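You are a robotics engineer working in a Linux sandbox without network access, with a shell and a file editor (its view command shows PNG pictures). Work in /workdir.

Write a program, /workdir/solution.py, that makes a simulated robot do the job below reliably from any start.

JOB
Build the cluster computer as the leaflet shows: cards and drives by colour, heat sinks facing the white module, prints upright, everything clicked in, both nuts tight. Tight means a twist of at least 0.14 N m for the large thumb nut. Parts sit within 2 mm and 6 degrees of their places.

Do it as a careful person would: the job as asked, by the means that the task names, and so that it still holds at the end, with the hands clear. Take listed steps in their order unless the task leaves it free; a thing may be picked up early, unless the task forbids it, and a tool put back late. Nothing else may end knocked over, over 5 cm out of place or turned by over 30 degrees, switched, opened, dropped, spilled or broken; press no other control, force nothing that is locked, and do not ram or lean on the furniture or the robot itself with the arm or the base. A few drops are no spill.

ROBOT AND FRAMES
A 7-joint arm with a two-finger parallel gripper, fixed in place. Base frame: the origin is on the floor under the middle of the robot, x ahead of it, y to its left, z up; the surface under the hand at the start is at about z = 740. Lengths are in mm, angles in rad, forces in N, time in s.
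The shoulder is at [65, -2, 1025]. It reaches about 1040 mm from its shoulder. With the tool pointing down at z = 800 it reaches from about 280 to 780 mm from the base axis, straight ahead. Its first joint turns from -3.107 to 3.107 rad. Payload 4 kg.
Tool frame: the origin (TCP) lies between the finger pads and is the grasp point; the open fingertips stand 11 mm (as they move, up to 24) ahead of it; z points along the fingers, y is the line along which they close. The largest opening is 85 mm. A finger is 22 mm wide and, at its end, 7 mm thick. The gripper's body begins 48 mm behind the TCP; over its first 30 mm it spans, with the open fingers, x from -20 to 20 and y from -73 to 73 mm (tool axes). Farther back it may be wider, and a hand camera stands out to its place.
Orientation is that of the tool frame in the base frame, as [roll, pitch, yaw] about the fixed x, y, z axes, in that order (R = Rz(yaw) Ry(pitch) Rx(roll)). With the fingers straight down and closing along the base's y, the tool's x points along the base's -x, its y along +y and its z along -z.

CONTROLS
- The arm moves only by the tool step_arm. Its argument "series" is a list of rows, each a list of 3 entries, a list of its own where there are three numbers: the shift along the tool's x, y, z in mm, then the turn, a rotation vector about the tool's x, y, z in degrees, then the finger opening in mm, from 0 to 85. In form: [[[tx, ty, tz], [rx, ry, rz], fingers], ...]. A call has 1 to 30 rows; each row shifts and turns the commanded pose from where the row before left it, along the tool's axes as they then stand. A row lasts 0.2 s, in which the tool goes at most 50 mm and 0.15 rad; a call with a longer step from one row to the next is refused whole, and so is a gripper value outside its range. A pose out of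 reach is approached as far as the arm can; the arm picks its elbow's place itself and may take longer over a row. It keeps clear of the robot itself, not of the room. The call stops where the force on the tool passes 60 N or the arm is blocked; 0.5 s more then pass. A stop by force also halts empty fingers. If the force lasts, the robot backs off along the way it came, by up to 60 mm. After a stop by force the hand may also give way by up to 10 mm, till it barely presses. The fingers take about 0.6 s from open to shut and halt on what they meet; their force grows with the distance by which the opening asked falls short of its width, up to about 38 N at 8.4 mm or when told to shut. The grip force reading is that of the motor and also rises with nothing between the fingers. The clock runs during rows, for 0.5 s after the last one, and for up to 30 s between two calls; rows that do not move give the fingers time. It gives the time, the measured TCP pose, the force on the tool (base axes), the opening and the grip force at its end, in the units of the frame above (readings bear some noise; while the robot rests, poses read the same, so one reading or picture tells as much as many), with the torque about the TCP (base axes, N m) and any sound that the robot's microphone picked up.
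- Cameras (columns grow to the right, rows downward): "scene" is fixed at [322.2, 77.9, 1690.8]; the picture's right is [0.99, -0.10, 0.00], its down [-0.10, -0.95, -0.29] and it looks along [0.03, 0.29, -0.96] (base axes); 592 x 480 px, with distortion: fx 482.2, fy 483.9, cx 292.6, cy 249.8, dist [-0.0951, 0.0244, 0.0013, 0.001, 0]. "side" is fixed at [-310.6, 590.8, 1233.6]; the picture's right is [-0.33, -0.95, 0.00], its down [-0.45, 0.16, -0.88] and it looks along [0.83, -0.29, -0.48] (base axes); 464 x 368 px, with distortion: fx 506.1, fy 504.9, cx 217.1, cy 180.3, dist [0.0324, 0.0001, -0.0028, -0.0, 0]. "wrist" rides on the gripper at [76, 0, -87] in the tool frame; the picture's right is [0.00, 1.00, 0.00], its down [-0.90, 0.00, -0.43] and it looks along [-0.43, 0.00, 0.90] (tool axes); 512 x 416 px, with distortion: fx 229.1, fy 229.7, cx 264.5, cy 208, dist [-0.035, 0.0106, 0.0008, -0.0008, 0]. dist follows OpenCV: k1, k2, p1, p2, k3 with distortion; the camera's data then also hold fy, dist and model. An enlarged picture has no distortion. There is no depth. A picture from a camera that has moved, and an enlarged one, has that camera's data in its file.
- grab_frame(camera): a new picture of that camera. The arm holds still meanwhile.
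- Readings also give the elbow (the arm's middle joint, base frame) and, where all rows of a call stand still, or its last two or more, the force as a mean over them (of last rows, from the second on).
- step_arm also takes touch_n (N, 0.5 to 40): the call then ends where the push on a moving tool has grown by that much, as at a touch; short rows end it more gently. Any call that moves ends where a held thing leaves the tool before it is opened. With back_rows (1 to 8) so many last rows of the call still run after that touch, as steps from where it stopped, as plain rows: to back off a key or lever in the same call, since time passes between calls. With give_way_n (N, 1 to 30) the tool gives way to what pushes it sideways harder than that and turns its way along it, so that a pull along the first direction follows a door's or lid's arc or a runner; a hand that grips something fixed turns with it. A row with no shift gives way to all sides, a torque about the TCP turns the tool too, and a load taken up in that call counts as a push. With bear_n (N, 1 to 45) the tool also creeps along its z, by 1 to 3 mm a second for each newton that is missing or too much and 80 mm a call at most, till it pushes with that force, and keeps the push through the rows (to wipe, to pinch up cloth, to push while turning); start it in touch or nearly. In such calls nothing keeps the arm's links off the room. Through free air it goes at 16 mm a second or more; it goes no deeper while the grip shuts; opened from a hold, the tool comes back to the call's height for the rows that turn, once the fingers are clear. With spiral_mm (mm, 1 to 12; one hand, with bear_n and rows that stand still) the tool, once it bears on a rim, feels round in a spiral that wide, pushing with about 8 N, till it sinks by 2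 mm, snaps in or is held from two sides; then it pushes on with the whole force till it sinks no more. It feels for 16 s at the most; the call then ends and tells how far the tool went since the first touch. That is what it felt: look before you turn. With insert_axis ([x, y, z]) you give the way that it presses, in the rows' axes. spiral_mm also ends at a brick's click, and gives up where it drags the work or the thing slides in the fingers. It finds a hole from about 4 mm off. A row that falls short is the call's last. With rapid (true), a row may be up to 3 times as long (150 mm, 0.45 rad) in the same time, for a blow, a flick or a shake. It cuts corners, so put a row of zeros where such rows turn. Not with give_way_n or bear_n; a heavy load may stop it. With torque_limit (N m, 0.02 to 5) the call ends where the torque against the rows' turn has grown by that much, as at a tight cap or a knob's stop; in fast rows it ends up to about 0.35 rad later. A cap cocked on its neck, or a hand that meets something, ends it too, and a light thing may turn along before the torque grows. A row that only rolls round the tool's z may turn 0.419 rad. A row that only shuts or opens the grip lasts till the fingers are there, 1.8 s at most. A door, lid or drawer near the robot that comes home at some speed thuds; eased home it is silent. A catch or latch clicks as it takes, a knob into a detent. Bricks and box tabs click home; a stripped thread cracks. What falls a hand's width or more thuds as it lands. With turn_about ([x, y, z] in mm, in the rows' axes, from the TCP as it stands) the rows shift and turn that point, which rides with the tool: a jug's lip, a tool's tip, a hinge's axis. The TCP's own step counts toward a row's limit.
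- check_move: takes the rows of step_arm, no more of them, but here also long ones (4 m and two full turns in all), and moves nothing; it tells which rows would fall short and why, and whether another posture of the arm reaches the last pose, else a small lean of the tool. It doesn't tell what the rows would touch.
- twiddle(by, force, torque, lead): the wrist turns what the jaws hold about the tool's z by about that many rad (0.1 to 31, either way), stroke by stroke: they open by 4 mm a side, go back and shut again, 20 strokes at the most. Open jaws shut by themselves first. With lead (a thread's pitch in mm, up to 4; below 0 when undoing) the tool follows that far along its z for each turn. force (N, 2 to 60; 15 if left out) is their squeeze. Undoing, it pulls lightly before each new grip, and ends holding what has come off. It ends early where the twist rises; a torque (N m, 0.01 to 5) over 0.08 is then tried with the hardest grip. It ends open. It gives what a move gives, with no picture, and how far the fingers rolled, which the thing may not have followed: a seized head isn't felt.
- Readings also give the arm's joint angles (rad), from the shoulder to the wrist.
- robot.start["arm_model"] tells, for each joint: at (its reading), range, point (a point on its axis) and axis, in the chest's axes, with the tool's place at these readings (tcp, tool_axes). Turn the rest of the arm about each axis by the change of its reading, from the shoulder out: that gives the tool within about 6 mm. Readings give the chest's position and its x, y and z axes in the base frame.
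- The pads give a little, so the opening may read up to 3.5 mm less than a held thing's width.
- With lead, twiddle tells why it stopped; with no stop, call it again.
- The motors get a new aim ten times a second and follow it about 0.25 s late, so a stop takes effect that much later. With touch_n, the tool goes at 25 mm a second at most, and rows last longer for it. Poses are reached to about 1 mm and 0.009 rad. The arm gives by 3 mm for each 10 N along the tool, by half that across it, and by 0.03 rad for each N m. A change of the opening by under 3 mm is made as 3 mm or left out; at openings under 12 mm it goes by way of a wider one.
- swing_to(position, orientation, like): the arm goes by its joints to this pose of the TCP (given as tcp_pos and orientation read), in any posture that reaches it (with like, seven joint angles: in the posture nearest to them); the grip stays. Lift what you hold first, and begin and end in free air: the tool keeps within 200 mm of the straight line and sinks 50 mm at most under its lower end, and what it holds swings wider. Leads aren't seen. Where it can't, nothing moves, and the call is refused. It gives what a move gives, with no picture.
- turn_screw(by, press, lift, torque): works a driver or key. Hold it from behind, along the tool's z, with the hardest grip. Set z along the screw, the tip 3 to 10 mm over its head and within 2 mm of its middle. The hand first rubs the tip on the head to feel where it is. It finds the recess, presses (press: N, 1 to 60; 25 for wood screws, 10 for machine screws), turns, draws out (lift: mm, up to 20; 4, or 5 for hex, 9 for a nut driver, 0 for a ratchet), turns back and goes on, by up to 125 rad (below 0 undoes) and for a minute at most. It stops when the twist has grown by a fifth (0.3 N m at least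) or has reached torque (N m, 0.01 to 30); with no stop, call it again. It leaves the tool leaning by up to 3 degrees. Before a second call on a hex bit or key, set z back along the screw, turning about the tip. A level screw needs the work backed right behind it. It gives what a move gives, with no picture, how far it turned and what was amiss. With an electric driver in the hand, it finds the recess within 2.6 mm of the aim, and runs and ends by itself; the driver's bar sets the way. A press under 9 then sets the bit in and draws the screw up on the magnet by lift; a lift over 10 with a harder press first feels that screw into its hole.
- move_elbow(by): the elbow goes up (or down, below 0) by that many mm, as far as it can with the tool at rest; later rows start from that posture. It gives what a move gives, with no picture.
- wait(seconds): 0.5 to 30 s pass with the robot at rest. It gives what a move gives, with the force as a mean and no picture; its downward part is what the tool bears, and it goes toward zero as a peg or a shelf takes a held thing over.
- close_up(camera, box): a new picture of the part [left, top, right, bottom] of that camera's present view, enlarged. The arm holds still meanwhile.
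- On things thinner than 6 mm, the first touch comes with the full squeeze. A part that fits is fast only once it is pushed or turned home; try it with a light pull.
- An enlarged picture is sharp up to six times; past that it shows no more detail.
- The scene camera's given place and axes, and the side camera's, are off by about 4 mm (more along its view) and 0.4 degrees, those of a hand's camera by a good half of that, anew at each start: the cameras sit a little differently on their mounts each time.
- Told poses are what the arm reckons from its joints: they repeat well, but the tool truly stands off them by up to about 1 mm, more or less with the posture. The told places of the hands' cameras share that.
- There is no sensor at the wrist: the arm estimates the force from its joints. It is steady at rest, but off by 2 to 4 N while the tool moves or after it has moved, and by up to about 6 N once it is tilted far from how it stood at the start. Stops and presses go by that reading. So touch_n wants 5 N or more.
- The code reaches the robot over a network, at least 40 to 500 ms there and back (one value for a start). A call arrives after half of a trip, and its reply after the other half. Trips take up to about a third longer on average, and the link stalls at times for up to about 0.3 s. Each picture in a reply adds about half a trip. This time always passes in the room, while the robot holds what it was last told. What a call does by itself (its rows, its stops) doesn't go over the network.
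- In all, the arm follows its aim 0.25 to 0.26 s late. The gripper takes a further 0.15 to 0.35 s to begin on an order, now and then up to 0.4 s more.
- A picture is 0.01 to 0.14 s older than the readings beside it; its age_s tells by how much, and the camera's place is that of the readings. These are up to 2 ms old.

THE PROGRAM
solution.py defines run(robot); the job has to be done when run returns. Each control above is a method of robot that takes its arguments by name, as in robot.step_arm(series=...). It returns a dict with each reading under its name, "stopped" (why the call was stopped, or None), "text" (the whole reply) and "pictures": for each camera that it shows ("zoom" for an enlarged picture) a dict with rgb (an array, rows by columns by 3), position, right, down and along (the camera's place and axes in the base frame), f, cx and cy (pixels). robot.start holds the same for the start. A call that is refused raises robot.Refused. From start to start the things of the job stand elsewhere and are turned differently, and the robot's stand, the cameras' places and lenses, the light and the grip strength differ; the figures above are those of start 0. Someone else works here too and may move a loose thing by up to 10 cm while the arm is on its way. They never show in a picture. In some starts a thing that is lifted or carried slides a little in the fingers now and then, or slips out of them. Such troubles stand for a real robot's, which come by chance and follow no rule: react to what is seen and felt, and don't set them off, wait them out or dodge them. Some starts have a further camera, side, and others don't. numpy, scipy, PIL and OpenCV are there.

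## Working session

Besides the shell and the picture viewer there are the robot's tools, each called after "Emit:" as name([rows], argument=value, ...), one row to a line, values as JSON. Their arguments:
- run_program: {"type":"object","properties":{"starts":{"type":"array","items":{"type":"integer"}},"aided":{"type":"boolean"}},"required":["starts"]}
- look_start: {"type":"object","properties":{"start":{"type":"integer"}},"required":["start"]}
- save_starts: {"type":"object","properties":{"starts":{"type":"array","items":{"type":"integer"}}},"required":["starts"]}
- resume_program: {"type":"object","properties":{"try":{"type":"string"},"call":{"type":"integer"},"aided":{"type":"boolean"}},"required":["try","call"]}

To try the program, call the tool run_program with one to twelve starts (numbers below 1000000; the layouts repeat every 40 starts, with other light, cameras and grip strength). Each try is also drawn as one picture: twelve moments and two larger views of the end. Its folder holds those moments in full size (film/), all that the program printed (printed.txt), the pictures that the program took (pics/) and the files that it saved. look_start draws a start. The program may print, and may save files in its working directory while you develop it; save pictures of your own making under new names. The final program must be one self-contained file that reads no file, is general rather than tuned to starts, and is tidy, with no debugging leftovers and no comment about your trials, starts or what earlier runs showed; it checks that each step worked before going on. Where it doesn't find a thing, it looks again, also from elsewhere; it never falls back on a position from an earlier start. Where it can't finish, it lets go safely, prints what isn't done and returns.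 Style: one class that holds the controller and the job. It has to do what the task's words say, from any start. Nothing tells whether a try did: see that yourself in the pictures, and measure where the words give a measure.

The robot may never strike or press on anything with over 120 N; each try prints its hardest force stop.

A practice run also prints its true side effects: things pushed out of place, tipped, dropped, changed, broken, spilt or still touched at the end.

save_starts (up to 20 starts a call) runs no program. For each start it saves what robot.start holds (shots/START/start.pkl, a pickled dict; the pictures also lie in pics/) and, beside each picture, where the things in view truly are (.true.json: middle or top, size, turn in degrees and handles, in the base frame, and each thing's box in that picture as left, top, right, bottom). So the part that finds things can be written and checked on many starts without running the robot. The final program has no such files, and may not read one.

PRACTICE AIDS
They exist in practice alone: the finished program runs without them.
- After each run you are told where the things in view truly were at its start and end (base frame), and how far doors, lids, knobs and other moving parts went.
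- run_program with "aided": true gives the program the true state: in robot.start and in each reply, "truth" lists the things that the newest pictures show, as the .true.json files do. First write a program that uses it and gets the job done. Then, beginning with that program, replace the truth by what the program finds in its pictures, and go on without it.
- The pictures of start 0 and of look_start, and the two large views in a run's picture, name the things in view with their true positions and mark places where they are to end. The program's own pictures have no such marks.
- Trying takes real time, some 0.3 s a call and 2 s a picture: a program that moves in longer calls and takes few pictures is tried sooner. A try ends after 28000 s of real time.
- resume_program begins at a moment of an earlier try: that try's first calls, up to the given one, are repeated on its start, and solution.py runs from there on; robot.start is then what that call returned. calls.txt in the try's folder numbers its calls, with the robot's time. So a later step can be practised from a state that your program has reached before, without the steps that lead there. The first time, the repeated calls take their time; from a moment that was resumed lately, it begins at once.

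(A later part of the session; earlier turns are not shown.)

Emit:
run_program(starts=[1002,1009,1020,1021,1026,1030,422,424,425,426,427,429], aided=true)

```text
start 1002: the program ran to its end; ended at 1411 s after 508 calls; force stops 0; side effects: none; picture: runs/030_start1002/film.png
truly, at the start (base frame, mm): cluster chassis middle [249.0, 486.0, 789.0], turned -45.0 degrees; cream card guide middle [174.0, 679.0, 760.0], turned -64.0 degrees; cream card guide middle [247.0, 845.0, 760.0], turned -115.0 degrees; cooling fan middle [471.0, 441.0, 765.0], turned -21.0 degrees; silver pillar middle [261.0, 614.0, 785.0], turned -30.0 degrees; silver pillar middle [300.0, 592.0, 785.0], turned -30.0 degrees; black top plate middle [213.0, 315.0, 754.0], turned -39.0 degrees; green backplane middle [-11.0, 536.0, 758.0], turned -46.0 degrees; orange power module middle [312.0, 348.0, 754.0], turned 113.0 degrees; white network module middle [391.0, 331.0, 754.0], turned -80.0 degrees; red compute card middle [97.0, 613.0, 782.0], turned -65.0 degrees; red flash drive middle [420.0, 404.0, 763.0], turned -52.0 degrees; yellow compute card middle [71.0, 667.0, 782.0], turned -65.0 degrees; yellow flash drive middle [460.0, 354.0, 763.0], turned -52.0 degrees; green compute card middle [109.0, 586.0, 782.0], turned -65.0 degrees; green flash drive middle [400.0, 429.0, 763.0], turned -52.0 degrees
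truly, at the end (base frame, mm): cluster chassis middle [249.0, 487.0, 789.0], turned -45.0 degrees; cream card guide middle [266.0, 504.0, 769.0], turned -45.0 degrees; cream card guide middle [217.0, 454.0, 769.0], turned 135.0 degrees; cooling fan middle [471.0, 441.0, 765.0], turned -21.0 degrees; silver pillar middle [261.0, 614.0, 785.0], turned -30.0 degrees; silver pillar middle [300.0, 592.0, 785.0], turned -30.0 degrees; black top plate middle [213.0, 314.0, 754.0], turned -39.0 degrees; green backplane middle [242.0, 479.0, 761.0], turned -45.0 degrees; orange power module middle [312.0, 348.0, 754.0], turned 113.0 degrees; white network module middle [391.0, 331.0, 754.0], turned -80.0 degrees; red compute card middle [97.0, 613.0, 782.0], turned -65.0 degrees; red flash drive middle [420.0, 404.0, 763.0], turned -52.0 degrees; yellow compute card middle [234.0, 488.0, 798.0], turned -45.0 degrees; yellow flash drive middle [460.0, 354.0, 763.0], turned -52.0 degrees; green compute card middle [252.0, 469.0, 798.0], turned -45.0 degrees; green flash drive middle [400.0, 429.0, 763.0], turned -52.0 degrees
guide: it is not where it was seen
guide: it is not where it was seen
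guide: it is not where it was seen
guide: it is not where it was seen
guide: it is nowhere to be seen
guide: it is not where it was seen
blue card: DROPPED
green card: DROPPED
yellow card: DROPPED

start 1009: the program ran to its end; ended at 754 s after 332 calls; force stops 0; side effects: none; picture: runs/030_start1009/film.png
truly, at the start (base frame, mm): cluster chassis middle [345.0, 520.0, 789.0], turned -44.0 degrees; cream card guide middle [237.0, 725.0, 760.0], turned -56.0 degrees; cream card guide middle [301.0, 777.0, 760.0], turned -31.0 degrees; cooling fan middle [593.0, 488.0, 765.0], turned -147.0 degrees; silver pillar middle [425.0, 678.0, 785.0], turned -26.0 degrees; silver pillar middle [465.0, 659.0, 785.0], turned -26.0 degrees; black top plate middle [321.0, 317.0, 754.0], turned -48.0 degrees; green backplane middle [107.0, 552.0, 758.0], turned 113.0 degrees; orange power module middle [432.0, 313.0, 754.0], turned -9.0 degrees; white network module middle [474.0, 276.0, 754.0], turned 149.0 degrees; red compute card middle [209.0, 651.0, 782.0], turned -49.0 degrees; red flash drive middle [516.0, 424.0, 763.0], turned -48.0 degrees; yellow compute card middle [169.0, 696.0, 782.0], turned -49.0 degrees; yellow flash drive middle [559.0, 376.0, 763.0], turned -48.0 degrees; green compute card middle [229.0, 628.0, 782.0], turned -49.0 degrees; green flash drive middle [495.0, 448.0, 763.0], turned -48.0 degrees
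truly, at the end (base frame, mm): cluster chassis middle [345.0, 520.0, 789.0], turned -44.0 degrees; cream card guide middle [314.0, 488.0, 769.0], turned 136.0 degrees; cream card guide middle [362.0, 538.0, 769.0], turned -44.0 degrees; cooling fan middle [593.0, 488.0, 765.0], turned -147.0 degrees; silver pillar middle [425.0, 678.0, 785.0], turned -26.0 degrees; silver pillar middle [465.0, 659.0, 785.0], turned -26.0 degrees; black top plate middle [321.0, 317.0, 754.0], turned -48.0 degrees; green backplane middle [338.0, 513.0, 761.0], turned -44.0 degrees; orange power module middle [432.0, 313.0, 754.0], turned -9.0 degrees; white network module middle [474.0, 276.0, 754.0], turned 149.0 degrees; red compute card middle [311.0, 539.0, 798.0], turned -44.0 degrees; red flash drive middle [516.0, 424.0, 763.0], turned -48.0 degrees; yellow compute card middle [330.0, 521.0, 798.0], turned -44.0 degrees; yellow flash drive middle [559.0, 376.0, 763.0], turned -48.0 degrees; green compute card middle [349.0, 503.0, 798.0], turned -44.0 degrees; green flash drive middle [495.0, 448.0, 763.0], turned -48.0 degrees
guide: it would not go into its seat
guide: it would not go into its seat
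green card: DROPPED
yellow card: DROPPED

start 1020: the program ran to its end; ended at 2289 s after 787 calls; force stops 0; side effects: none; picture: runs/030_start1020/film.png
truly, at the start (base frame, mm): cluster chassis middle [369.0, 490.0, 789.0], turned -47.0 degrees; cream card guide middle [296.0, 712.0, 760.0], turned -37.0 degrees; cream card guide middle [335.0, 742.0, 760.0], turned -50.0 degrees; cooling fan middle [579.0, 465.0, 765.0], turned -132.0 degrees; silver pillar middle [395.0, 615.0, 785.0], turned -19.0 degrees; silver pillar middle [437.0, 601.0, 785.0], turned -19.0 degrees; black top plate middle [335.0, 314.0, 754.0], turned -37.0 degrees; green backplane middle [119.0, 549.0, 754.0], turned -10.0 degrees; orange power module middle [454.0, 329.0, 754.0], turned -158.0 degrees; white network module middle [499.0, 248.0, 754.0], turned 98.0 degrees; red compute card middle [243.0, 643.0, 782.0], turned -46.0 degrees; red flash drive middle [514.0, 398.0, 763.0], turned -37.0 degrees; yellow compute card middle [201.0, 686.0, 782.0], turned -46.0 degrees; yellow flash drive middle [565.0, 359.0, 763.0], turned -37.0 degrees; green compute card middle [264.0, 621.0, 782.0], turned -46.0 degrees; green flash drive middle [489.0, 418.0, 763.0], turned -37.0 degrees
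truly, at the end (base frame, mm): cluster chassis middle [369.0, 490.0, 789.0], turned -47.0 degrees; cream card guide middle [337.0, 459.0, 769.0], turned 133.0 degrees; cream card guide middle [388.0, 508.0, 769.0], turned -47.0 degrees; cooling fan middle [579.0, 465.0, 765.0], turned -132.0 degrees; silver pillar middle [395.0, 615.0, 785.0], turned -19.0 degrees; silver pillar middle [437.0, 601.0, 785.0], turned -19.0 degrees; black top plate middle [335.0, 314.0, 754.0], turned -37.0 degrees; green backplane middle [362.0, 483.0, 761.0], turned -47.0 degrees; orange power module middle [454.0, 329.0, 754.0], turned -158.0 degrees; white network module middle [499.0, 248.0, 754.0], turned 98.0 degrees; red compute card middle [414.0, 429.0, 800.0], turned -46.0 degrees; red flash drive middle [514.0, 398.0, 763.0], turned -37.0 degrees; yellow compute card middle [201.0, 686.0, 782.0], turned -46.0 degrees; yellow flash drive middle [565.0, 359.0, 763.0], turned -37.0 degrees; green compute card middle [372.0, 473.0, 798.0], turned -47.0 degrees; green flash drive middle [410.0, 453.0, 780.0], turned -43.0 degrees
blue card: DROPPED
blue drive: DROPPED
blue drive: it is nowhere to be seen
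blue drive: it is nowhere to be seen
green drive: DROPPED
green drive: the hand has no room to take it
green drive: it is nowhere to be seen
green drive: it is not where it was seen
green drive: the arm was held up on its way
green drive: it is nowhere to be seen
green drive: it is nowhere to be seen
GAVE UP the green drive could not be built in

start 1021: the program ran to its end; ended at 1113 s after 393 calls; force stops 0; side effects: none; picture: runs/030_start1021/film.png
truly, at the start (base frame, mm): cluster chassis middle [546.0, 169.0, 789.0], turned -90.0 degrees; cream card guide middle [640.0, 354.0, 760.0], turned -82.0 degrees; cream card guide middle [765.0, 357.0, 760.0], turned 100.0 degrees; cooling fan middle [721.0, 71.0, 765.0], turned 146.0 degrees; silver pillar middle [660.0, 257.0, 785.0], turned -75.0 degrees; silver pillar middle [672.0, 215.0, 785.0], turned -75.0 degrees; black top plate middle [423.0, 35.0, 754.0], turned -99.0 degrees; green backplane middle [406.0, 351.0, 755.0], turned -97.0 degrees; orange power module middle [524.0, 13.0, 754.0], turned 22.0 degrees; white network module middle [517.0, -43.0, 754.0], turned -89.0 degrees; red compute card middle [556.0, 376.0, 782.0], turned -72.0 degrees; red flash drive middle [587.0, 3.0, 763.0], turned -87.0 degrees; yellow compute card middle [538.0, 433.0, 782.0], turned -72.0 degrees; yellow flash drive middle [590.0, -61.0, 763.0], turned -87.0 degrees; green compute card middle [566.0, 348.0, 782.0], turned -72.0 degrees; green flash drive middle [585.0, 35.0, 763.0], turned -87.0 degrees
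truly, at the end (base frame, mm): cluster chassis middle [547.0, 169.0, 789.0], turned -90.0 degrees; cream card guide middle [502.0, 169.0, 769.0], turned 90.0 degrees; cream card guide middle [749.0, 326.0, 746.0], turned 116.0 degrees; cooling fan middle [593.0, 169.0, 774.0], turned 90.0 degrees; silver pillar middle [660.0, 257.0, 785.0], turned -75.0 degrees; silver pillar middle [672.0, 215.0, 785.0], turned -75.0 degrees; black top plate middle [423.0, 35.0, 754.0], turned -99.0 degrees; green backplane middle [537.0, 169.0, 761.0], turned -90.0 degrees; orange power module middle [536.0, 236.0, 771.0], turned -90.0 degrees; white network module middle [537.0, 102.0, 771.0], turned -90.0 degrees; red compute card middle [556.0, 376.0, 782.0], turned -72.0 degrees; red flash drive middle [587.0, 3.0, 763.0], turned -87.0 degrees; yellow compute card middle [538.0, 433.0, 782.0], turned -72.0 degrees; yellow flash drive middle [590.0, -61.0, 763.0], turned -87.0 degrees; green compute card middle [566.0, 348.0, 782.0], turned -72.0 degrees; green flash drive middle [585.0, 35.0, 763.0], turned -87.0 degrees
white module: DROPPED
orange module: DROPPED
guide: DROPPED
guide: the hand has no room to take it
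guide: the hand has no room to take it
guide: the hand has no room to take it
guide: the hand has no room to take it
guide: the hand has no room to take it
guide: the hand has no room to take it
GAVE UP the guide could not be built in
fan: DROPPED

start 1026: the program ran to its end; ended at 1831 s after 607 calls; force stops 0; side effects: none; picture: runs/030_start1026/film.png
truly, at the start (base frame, mm): cluster chassis middle [320.0, 416.0, 789.0], turned -45.0 degrees; cream card guide middle [196.0, 607.0, 760.0], turned -47.0 degrees; cream card guide middle [268.0, 652.0, 760.0], turned -66.0 degrees; cooling fan middle [436.0, 205.0, 765.0], turned 10.0 degrees; silver pillar middle [351.0, 578.0, 785.0], turned -44.0 degrees; silver pillar middle [383.0, 548.0, 785.0], turned -44.0 degrees; black top plate middle [264.0, 242.0, 754.0], turned -51.0 degrees; green backplane middle [72.0, 436.0, 758.0], turned 108.0 degrees; orange power module middle [393.0, 253.0, 754.0], turned -68.0 degrees; white network module middle [369.0, 109.0, 754.0], turned 68.0 degrees; red compute card middle [169.0, 524.0, 782.0], turned -45.0 degrees; red flash drive middle [463.0, 303.0, 763.0], turned -35.0 degrees; yellow compute card middle [126.0, 567.0, 782.0], turned -45.0 degrees; yellow flash drive middle [515.0, 266.0, 763.0], turned -35.0 degrees; green compute card middle [190.0, 503.0, 782.0], turned -45.0 degrees; green flash drive middle [437.0, 321.0, 763.0], turned -35.0 degrees
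truly, at the end (base frame, mm): 
pillar: DROPPED
pillar: it is not where it was seen
pillar: DROPPED
plate: DROPPED
plate: the hand has no room to take it
plate: the hand has no room to take it
plate: the hand has no room to take it
plate: the hand has no room to take it
plate: the hand has no room to take it
plate: the hand has no room to take it
GAVE UP the plate could not be built in
nut: DROPPED
nut: the hand has no room to take it
nut: the hand has no room to take it
nut: the hand has no room to take it
nut: the hand has no room to take it
nut: the hand has no room to take it
nut: the hand has no room to take it
GAVE UP the nut could not be built in
nut: it stands too high
nut: it stands too high
nut: it stands too high
nut: it stands too high
nut: it stands too high
nut: it stands too high
GAVE UP the nut could not be built in

start 1030: the program ran to its end; ended at 1266 s after 494 calls; force stops 0; side effects: none; picture: runs/030_start1030/film.png
truly, at the start (base frame, mm): cluster chassis middle [470.0, 68.0, 789.0], turned -90.0 degrees; cream card guide middle [504.0, 305.0, 760.0], turned -107.0 degrees; cream card guide middle [605.0, 267.0, 760.0], turned 60.0 degrees; cooling fan middle [331.0, 76.0, 765.0], turned -2.0 degrees; silver pillar middle [624.0, 139.0, 785.0], turned -109.0 degrees; silver pillar middle [609.0, 97.0, 785.0], turned -109.0 degrees; black top plate middle [322.0, -72.0, 754.0], turned -92.0 degrees; green backplane middle [336.0, 261.0, 758.0], turned -91.0 degrees; orange power module middle [560.0, -97.0, 754.0], turned 93.0 degrees; white network module middle [384.0, -131.0, 754.0], turned -10.0 degrees; red compute card middle [423.0, 264.0, 782.0], turned -98.0 degrees; red flash drive middle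 [500.0, -116.0, 763.0], turned -90.0 degrees; yellow compute card middle [431.0, 324.0, 782.0], turned -98.0 degrees; yellow flash drive middle [500.0, -180.0, 763.0], turned -90.0 degrees; green compute card middle [419.0, 235.0, 782.0], turned -98.0 degrees; green flash drive middle [500.0, -84.0, 763.0], turned -90.0 degrees
truly, at the end (base frame, mm): cluster chassis middle [470.0, 68.0, 789.0], turned -90.0 degrees; cream card guide middle [495.0, 68.0, 769.0], turned -90.0 degrees; cream card guide middle [653.0, -26.0, 794.0], turned -138.0 degrees; cooling fan middle [516.0, 68.0, 774.0], turned -90.0 degrees; silver pillar middle [460.0, -22.0, 786.0], turned -146.0 degrees; silver pillar middle [460.0, 159.0, 786.0], turned -110.0 degrees; black top plate middle [322.0, -72.0, 754.0], turned -92.0 degrees; green backplane middle [376.0, 119.0, 746.0], turned -83.0 degrees; orange power module middle [560.0, -97.0, 754.0], turned 93.0 degrees; white network module middle [384.0, -131.0, 754.0], turned -10.0 degrees; red compute card middle [423.0, 264.0, 782.0], turned -98.0 degrees; red flash drive middle [500.0, -116.0, 763.0], turned -90.0 degrees; yellow compute card middle [431.0, 324.0, 782.0], turned -98.0 degrees; yellow flash drive middle [500.0, -180.0, 763.0], turned -90.0 degrees; green compute card middle [419.0, 235.0, 782.0], turned -98.0 degrees; green flash drive middle [500.0, -84.0, 763.0], turned -90.0 degrees
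backplane: DROPPED
backplane: it is nowhere to be seen
backplane: it is nowhere to be seen
backplane: it is nowhere to be seen
GAVE UP the backplane could not be built in
guide: DROPPED
guide: it would not go into its seat
guide: it would not go into its seat
guide: it would not go into its seat
guide: it would not go into its seat
guide: it would not go into its seat
guide: it would not go into its seat
GAVE UP the guide could not be built in
pillar: DROPPED

start 422: the program ran to its end; ended at 1176 s after 561 calls; force stops 0; side effects: none; picture: runs/030_start422/film.png
truly, at the start (base frame, mm): cluster chassis middle [470.0, -32.0, 789.0], turned -90.0 degrees; cream card guide middle [637.0, 178.0, 760.0], turned 82.0 degrees; cream card guide middle [580.0, 216.0, 760.0], turned 66.0 degrees; cooling fan middle [627.0, -278.0, 765.0], turned -65.0 degrees; silver pillar middle [596.0, 59.0, 785.0], turned -92.0 degrees; silver pillar middle [595.0, 15.0, 785.0], turned -92.0 degrees; black top plate middle [327.0, -116.0, 754.0], turned -82.0 degrees; green backplane middle [351.0, 177.0, 756.0], turned -116.0 degrees; orange power module middle [421.0, -174.0, 754.0], turned -89.0 degrees; white network module middle [413.0, -227.0, 754.0], turned 54.0 degrees; red compute card middle [480.0, 161.0, 782.0], turned -109.0 degrees; red flash drive middle [541.0, -197.0, 763.0], turned -94.0 degrees; yellow compute card middle [499.0, 218.0, 782.0], turned -109.0 degrees; yellow flash drive middle [537.0, -261.0, 763.0], turned -94.0 degrees; green compute card middle [470.0, 133.0, 782.0], turned -109.0 degrees; green flash drive middle [543.0, -165.0, 763.0], turned -94.0 degrees
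truly, at the end (base frame, mm): cluster chassis middle [469.0, -32.0, 789.0], turned -90.0 degrees; cream card guide middle [424.0, -32.0, 769.0], turned 90.0 degrees; cream card guide middle [494.0, -32.0, 769.0], turned -91.0 degrees; cooling fan middle [515.0, -32.0, 774.0], turned -5.0 degrees; silver pillar middle [459.0, 58.0, 786.0], turned -92.0 degrees; silver pillar middle [459.0, -122.0, 786.0], turned -145.0 degrees; black top plate middle [459.0, -32.0, 825.0], turned -91.0 degrees; green backplane middle [459.0, -32.0, 761.0], turned -90.0 degrees; orange power module middle [459.0, 35.0, 771.0], turned -90.0 degrees; white network module middle [458.0, -99.0, 771.0], turned -90.0 degrees; red compute card middle [459.0, 5.0, 798.0], turned -90.0 degrees; red flash drive middle [459.0, 6.0, 846.0], turned -90.0 degrees; yellow compute card middle [459.0, -21.0, 798.0], turned -90.0 degrees; yellow flash drive middle [459.0, -19.0, 846.0], turned -91.0 degrees; green compute card middle [459.0, -47.0, 798.0], turned -90.0 degrees; green flash drive middle [459.0, -45.0, 846.0], turned -90.0 degrees
fan: it slipped out of the fingers
The cluster computer is built.

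start 424: the program ran to its end; ended at 992 s after 509 calls; force stops 0; side effects: none; picture: runs/030_start424/film.png
truly, at the start (base frame, mm): cluster chassis middle [348.0, 463.0, 789.0], turned -45.0 degrees; cream card guide middle [232.0, 658.0, 760.0], turned -50.0 degrees; cream card guide middle [323.0, 689.0, 760.0], turned 108.0 degrees; cooling fan middle [486.0, 539.0, 765.0], turned -108.0 degrees; silver pillar middle [383.0, 580.0, 785.0], turned -53.0 degrees; silver pillar middle [410.0, 545.0, 785.0], turned -53.0 degrees; black top plate middle [368.0, 246.0, 754.0], turned -49.0 degrees; green backplane middle [183.0, 408.0, 758.0], turned -80.0 degrees; orange power module middle [420.0, 335.0, 754.0], turned -60.0 degrees; white network module middle [495.0, 224.0, 754.0], turned -36.0 degrees; red compute card middle [189.0, 590.0, 782.0], turned -50.0 degrees; red flash drive middle [505.0, 374.0, 763.0], turned -60.0 degrees; yellow compute card middle [150.0, 636.0, 782.0], turned -50.0 degrees; yellow flash drive middle [537.0, 319.0, 763.0], turned -60.0 degrees; green compute card middle [208.0, 567.0, 782.0], turned -50.0 degrees; green flash drive middle [489.0, 402.0, 763.0], turned -60.0 degrees
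truly, at the end (base frame, mm): cluster chassis middle [348.0, 463.0, 789.0], turned -45.0 degrees; cream card guide middle [316.0, 431.0, 769.0], turned 135.0 degrees; cream card guide middle [366.0, 480.0, 769.0], turned -45.0 degrees; cooling fan middle [380.0, 495.0, 774.0], turned -45.0 degrees; silver pillar middle [404.0, 392.0, 786.0], turned -67.0 degrees; silver pillar middle [277.0, 520.0, 786.0], turned -38.0 degrees; black top plate middle [340.0, 455.0, 825.0], turned -45.0 degrees; green backplane middle [341.0, 456.0, 761.0], turned -45.0 degrees; orange power module middle [294.0, 503.0, 771.0], turned -45.0 degrees; white network module middle [388.0, 408.0, 772.0], turned -45.0 degrees; red compute card middle [314.0, 483.0, 798.0], turned -45.0 degrees; red flash drive middle [312.0, 485.0, 846.0], turned -45.0 degrees; yellow compute card middle [333.0, 464.0, 798.0], turned -45.0 degrees; yellow flash drive middle [332.0, 465.0, 846.0], turned -46.0 degrees; green compute card middle [351.0, 445.0, 798.0], turned -45.0 degrees; green flash drive middle [350.0, 446.0, 846.0], turned -45.0 degrees
nut: it is not where it was seen
The cluster computer is built.

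start 425: the program ran to its end; ended at 1090 s after 535 calls; force stops 0; side effects: none; picture: runs/030_start425/film.png
truly, at the start (base frame, mm): cluster chassis middle [355.0, 471.0, 789.0], turned -40.0 degrees; cream card guide middle [259.0, 656.0, 760.0], turned -46.0 degrees; cream card guide middle [350.0, 700.0, 760.0], turned -61.0 degrees; cooling fan middle [594.0, 421.0, 765.0], turned 133.0 degrees; silver pillar middle [395.0, 590.0, 785.0], turned -31.0 degrees; silver pillar middle [433.0, 568.0, 785.0], turned -31.0 degrees; black top plate middle [345.0, 259.0, 754.0], turned -47.0 degrees; green backplane middle [197.0, 412.0, 757.0], turned -20.0 degrees; orange power module middle [405.0, 295.0, 754.0], turned -168.0 degrees; white network module middle [578.0, 346.0, 754.0], turned -45.0 degrees; red compute card middle [206.0, 569.0, 782.0], turned -52.0 degrees; red flash drive middle [506.0, 342.0, 763.0], turned -45.0 degrees; yellow compute card middle [169.0, 616.0, 782.0], turned -52.0 degrees; yellow flash drive middle [552.0, 297.0, 763.0], turned -45.0 degrees; green compute card middle [224.0, 545.0, 782.0], turned -52.0 degrees; green flash drive middle [484.0, 365.0, 763.0], turned -45.0 degrees
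truly, at the end (base frame, mm): cluster chassis middle [355.0, 470.0, 789.0], turned -41.0 degrees; cream card guide middle [326.0, 436.0, 769.0], turned 140.0 degrees; cream card guide middle [372.0, 489.0, 769.0], turned -41.0 degrees; cooling fan middle [385.0, 505.0, 774.0], turned 139.0 degrees; silver pillar middle [417.0, 404.0, 786.0], turned -52.0 degrees; silver pillar middle [280.0, 521.0, 786.0], turned -20.0 degrees; black top plate middle [349.0, 462.0, 825.0], turned -40.0 degrees; green backplane middle [349.0, 462.0, 761.0], turned -41.0 degrees; orange power module middle [298.0, 506.0, 771.0], turned -41.0 degrees; white network module middle [400.0, 419.0, 771.0], turned -41.0 degrees; red compute card middle [321.0, 487.0, 798.0], turned -41.0 degrees; red flash drive middle [319.0, 488.0, 846.0], turned -41.0 degrees; yellow compute card middle [340.0, 470.0, 798.0], turned -41.0 degrees; yellow flash drive middle [339.0, 471.0, 846.0], turned -41.0 degrees; green compute card middle [360.0, 453.0, 798.0], turned -41.0 degrees; green flash drive middle [359.0, 454.0, 846.0], turned -40.0 degrees
orange module: it is not where it was seen
The cluster computer is built.

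start 426: the program ran to its end; ended at 1017 s after 512 calls; force stops 0; side effects: none; picture: runs/030_start426/film.png
truly, at the start (base frame, mm): cluster chassis middle [320.0, 416.0, 789.0], turned -45.0 degrees; cream card guide middle [196.0, 607.0, 760.0], turned -47.0 degrees; cream card guide middle [268.0, 652.0, 760.0], turned -66.0 degrees; cooling fan middle [436.0, 205.0, 765.0], turned 10.0 degrees; silver pillar middle [351.0, 578.0, 785.0], turned -44.0 degrees; silver pillar middle [383.0, 548.0, 785.0], turned -44.0 degrees; black top plate middle [264.0, 242.0, 754.0], turned -51.0 degrees; green backplane middle [72.0, 436.0, 758.0], turned 108.0 degrees; orange power module middle [393.0, 253.0, 754.0], turned -68.0 degrees; white network module middle [369.0, 109.0, 754.0], turned 68.0 degrees; red compute card middle [169.0, 524.0, 782.0], turned -45.0 degrees; red flash drive middle [463.0, 303.0, 763.0], turned -35.0 degrees; yellow compute card middle [126.0, 567.0, 782.0], turned -45.0 degrees; yellow flash drive middle [515.0, 266.0, 763.0], turned -35.0 degrees; green compute card middle [190.0, 503.0, 782.0], turned -45.0 degrees; green flash drive middle [437.0, 321.0, 763.0], turned -35.0 degrees
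truly, at the end (base frame, mm): cluster chassis middle [320.0, 415.0, 789.0], turned -45.0 degrees; cream card guide middle [338.0, 433.0, 769.0], turned -45.0 degrees; cream card guide middle [288.0, 383.0, 769.0], turned 135.0 degrees; cooling fan middle [352.0, 448.0, 774.0], turned 135.0 degrees; silver pillar middle [376.0, 345.0, 786.0], turned -53.0 degrees; silver pillar middle [249.0, 471.0, 786.0], turned -20.0 degrees; black top plate middle [313.0, 408.0, 825.0], turned -45.0 degrees; green backplane middle [313.0, 408.0, 761.0], turned -45.0 degrees; orange power module middle [265.0, 455.0, 771.0], turned -44.0 degrees; white network module middle [361.0, 361.0, 771.0], turned -44.0 degrees; red compute card middle [286.0, 434.0, 798.0], turned -44.0 degrees; red flash drive middle [285.0, 435.0, 846.0], turned -44.0 degrees; yellow compute card middle [305.0, 416.0, 798.0], turned -45.0 degrees; yellow flash drive middle [304.0, 417.0, 846.0], turned -45.0 degrees; green compute card middle [323.0, 398.0, 798.0], turned -45.0 degrees; green flash drive middle [322.0, 399.0, 846.0], turned -45.0 degrees
The cluster computer is built.

start 427: the program ran to its end; ended at 1055 s after 530 calls; force stops 0; side effects: none; picture: runs/030_start427/film.png
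truly, at the start (base frame, mm): cluster chassis middle [341.0, 419.0, 789.0], turned -46.0 degrees; cream card guide middle [71.0, 518.0, 760.0], turned 76.0 degrees; cream card guide middle [305.0, 616.0, 760.0], turned -31.0 degrees; cooling fan middle [527.0, 440.0, 765.0], turned -28.0 degrees; silver pillar middle [385.0, 554.0, 785.0], turned -49.0 degrees; silver pillar middle [414.0, 521.0, 785.0], turned -49.0 degrees; black top plate middle [345.0, 223.0, 754.0], turned -53.0 degrees; green backplane middle [142.0, 401.0, 758.0], turned -23.0 degrees; orange power module middle [451.0, 251.0, 754.0], turned 160.0 degrees; white network module middle [510.0, 215.0, 754.0], turned -23.0 degrees; red compute card middle [186.0, 576.0, 782.0], turned -31.0 degrees; red flash drive middle [495.0, 330.0, 763.0], turned -45.0 degrees; yellow compute card middle [135.0, 607.0, 782.0], turned -31.0 degrees; yellow flash drive middle [541.0, 285.0, 763.0], turned -45.0 degrees; green compute card middle [212.0, 560.0, 782.0], turned -31.0 degrees; green flash drive middle [473.0, 352.0, 763.0], turned -45.0 degrees
truly, at the end (base frame, mm): cluster chassis middle [341.0, 417.0, 789.0], turned -47.0 degrees; cream card guide middle [308.0, 386.0, 769.0], turned 134.0 degrees; cream card guide middle [359.0, 435.0, 769.0], turned -47.0 degrees; cooling fan middle [374.0, 449.0, 774.0], turned -46.0 degrees; silver pillar middle [395.0, 345.0, 786.0], turned -65.0 degrees; silver pillar middle [272.0, 475.0, 786.0], turned -34.0 degrees; black top plate middle [333.0, 411.0, 825.0], turned -47.0 degrees; green backplane middle [333.0, 410.0, 761.0], turned -47.0 degrees; orange power module middle [287.0, 459.0, 771.0], turned -46.0 degrees; white network module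 middle [379.0, 361.0, 772.0], turned -46.0 degrees; red compute card middle [308.0, 438.0, 798.0], turned -47.0 degrees; red flash drive middle [306.0, 440.0, 847.0], turned -46.0 degrees; yellow compute card middle [326.0, 418.0, 798.0], turned -46.0 degrees; yellow flash drive middle [325.0, 419.0, 846.0], turned -46.0 degrees; green compute card middle [344.0, 400.0, 798.0], turned -46.0 degrees; green flash drive middle [343.0, 402.0, 846.0], turned -46.0 degrees
The cluster computer is built.

start 429: the program ran to its end; ended at 1492 s after 655 calls; force stops 0; side effects: none; picture: runs/030_start429/film.png
truly, at the start (base frame, mm): cluster chassis middle [487.0, 22.0, 789.0], turned -88.0 degrees; cream card guide middle [653.0, 266.0, 760.0], turned 175.0 degrees; cream card guide middle [562.0, 241.0, 760.0], turned 80.0 degrees; cooling fan middle [616.0, -150.0, 765.0], turned -150.0 degrees; silver pillar middle [605.0, 123.0, 785.0], turned -101.0 degrees; silver pillar middle [597.0, 79.0, 785.0], turned -101.0 degrees; black top plate middle [320.0, -119.0, 754.0], turned -79.0 degrees; green backplane middle [306.0, 110.0, 758.0], turned -68.0 degrees; orange power module middle [429.0, -150.0, 754.0], turned -170.0 degrees; white network module middle [422.0, -215.0, 754.0], turned -71.0 degrees; red compute card middle [460.0, 232.0, 782.0], turned -88.0 degrees; red flash drive middle [532.0, -157.0, 763.0], turned -87.0 degrees; yellow compute card middle [458.0, 292.0, 782.0], turned -88.0 degrees; yellow flash drive middle [535.0, -221.0, 763.0], turned -87.0 degrees; green compute card middle [461.0, 202.0, 782.0], turned -88.0 degrees; green flash drive middle [531.0, -125.0, 763.0], turned -87.0 degrees
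truly, at the end (base frame, mm): cluster chassis middle [487.0, 21.0, 789.0], turned -87.0 degrees; cream card guide middle [442.0, 19.0, 769.0], turned 93.0 degrees; cream card guide middle [512.0, 22.0, 769.0], turned -87.0 degrees; cooling fan middle [533.0, 24.0, 774.0], turned -87.0 degrees; silver pillar middle [473.0, 111.0, 786.0], turned -111.0 degrees; silver pillar middle [482.0, -69.0, 786.0], turned -136.0 degrees; black top plate middle [477.0, 20.0, 825.0], turned -87.0 degrees; green backplane middle [477.0, 21.0, 761.0], turned -87.0 degrees; orange power module middle [474.0, 88.0, 771.0], turned -87.0 degrees; white network module middle [481.0, -46.0, 771.0], turned -87.0 degrees; red compute card middle [476.0, 58.0, 798.0], turned -87.0 degrees; red flash drive middle [532.0, -157.0, 763.0], turned -87.0 degrees; yellow compute card middle [477.0, 32.0, 798.0], turned -87.0 degrees; yellow flash drive middle [535.0, -221.0, 763.0], turned -87.0 degrees; green compute card middle [479.0, 6.0, 798.0], turned -87.0 degrees; green flash drive middle [531.0, -125.0, 763.0], turned -87.0 degrees
backplane: it slipped out of the fingers
plate: it would not go into its seat
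plate: it would not go into its seat
nut: it slipped out of the fingers
nut: it did not stay in its seat
nut: the hand has no room to take it
nut: the hand has no room to take it
nut: the hand has no room to take it
nut: the hand has no room to take it
nut: the hand has no room to take it
nut: the hand has no room to take it
Stopping: the nut could not be built in.
Not built in: nut, nut, blue drive, green drive, yellow drive, red drive.
```

```bash
cd /workdir && ls && ls w && wc -l src/*.py && cat w/rec.sh w/brief.sh w/mk.sh && ls runs | tail -30
```

```text
pics
runs
shots
solution.py
src
start0
w
__pycache__
ba.py
ba2.py
base.py
base2.py
brief.sh
colours.pkl
crop.py
crops.py
data.py
det0.png
det14.png
det15.png
det163.png
det168.png
det169.png
det171.png
det174.png
det181.png
det182.png
det188.png
det189.png
det192.png
det196.png
det199.png
det2.png
det5.png
det9.png
dev.py
devlog.py
drop.py
drop2.py
e1.py
e2.py
e3.py
e4.py
ed.py
fit_back.pkl
fit_card.pkl
fit_drive.pkl
fit_fan.pkl
fit_guide.pkl
fit_nut.pkl
fit_orange.pkl
fit_pillar.pkl
fit_plate.pkl
fit_white.pkl
fix0.pkl
fs.py
ims.pkl
ins.py
lay.py
lay2.py
lint.py
m.png
m0.png
m2.png
m20.png
m3.png
m4.png
m_chassis.py
m_parts.py
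mix.py
mk.sh
mods.pkl
mont.py
ov.py
quick.py
rec.sh
show.py
src_v1
src_v2
src_v3
src_v4
src_v5
src_v6
src_v7
t1.py
t10.py
t11.py
t12.py
t13.py
t2.py
t20.py
t21.py
t22.py
t23.py
t24.py
t25.py
t26.py
t27.py
t28.py
t3.py
t4.py
t5.py
t6.py
t7.py
t8.py
t9.py
ta.txt
tb.txt
tc.py
td.py
td0.py
td1.txt
td2.txt
tda.sh
tf.py
tf_a.txt
tf_a2.txt
tf_b.txt
tf_b2.txt
tf_c2.txt
tg.py
tg_out.txt
ti.py
tia.sh
tl.py
tm.py
tm2.py
tm3.py
tp.py
tp1.txt
tp2.txt
tp_a.txt
tp_b.txt
tq.py
tq2.py
  433 src/a_geom.py
  226 src/b_parts.py
  425 src/c_find.py
  785 src/d_job.py
 1869 total
#!/bin/bash
# the recovery story of a log, short
grep -E "=====|!!!|DROP |fallen pics|STAGE|straighten|Error|FLIPPED|plan .*" "$1" | awk '/=====/{h=$0; on=0; next} /!!!|DROP/{if(!on){print h}; on=1} on{print}' | sed -E "s/ +/ /g; s/\. / /g; s/\.\]/]/g; s/\.0,/,/g;s/\.0\]/]/g; s/\.0\)/)/g; s/ \| .* TRUE/ TRUE/; s/\), \(.*//; s/fallen pics//; s/ [0-9.]+s / /; s/gap [0-9.]+ //" | cut -c1-${2:-200}
#!/bin/bash
# brief view of a log: parts, troubles, sounds, spirals, slides, end state
grep -E "=====|!!!|heard|spiral|SLID|FLIPPED|END|Error|unknown|height in|left the|slip" "$1" | sed -E "s/the commanded pose is now the measured one//; s/ +/ /g; s/move \[[^]]*\] miss \[[^]]*\]//" | cut -c1-${2:-170}
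#!/bin/bash
cat /workdir/src/[a-d]_*.py /workdir/w/devlog.py - > /workdir/solution.py
027_start15
027_start40
028_start0
028_start14
028_start15
028_start5
029_start400
029_start402
029_start405
029_start406
029_start407
029_start408
029_start410
029_start412
029_start413
029_start415
029_start416
029_start417
030_start1002
030_start1009
030_start1020
030_start1021
030_start1026
030_start1030
030_start422
030_start424
030_start425
030_start426
030_start427
030_start429
```

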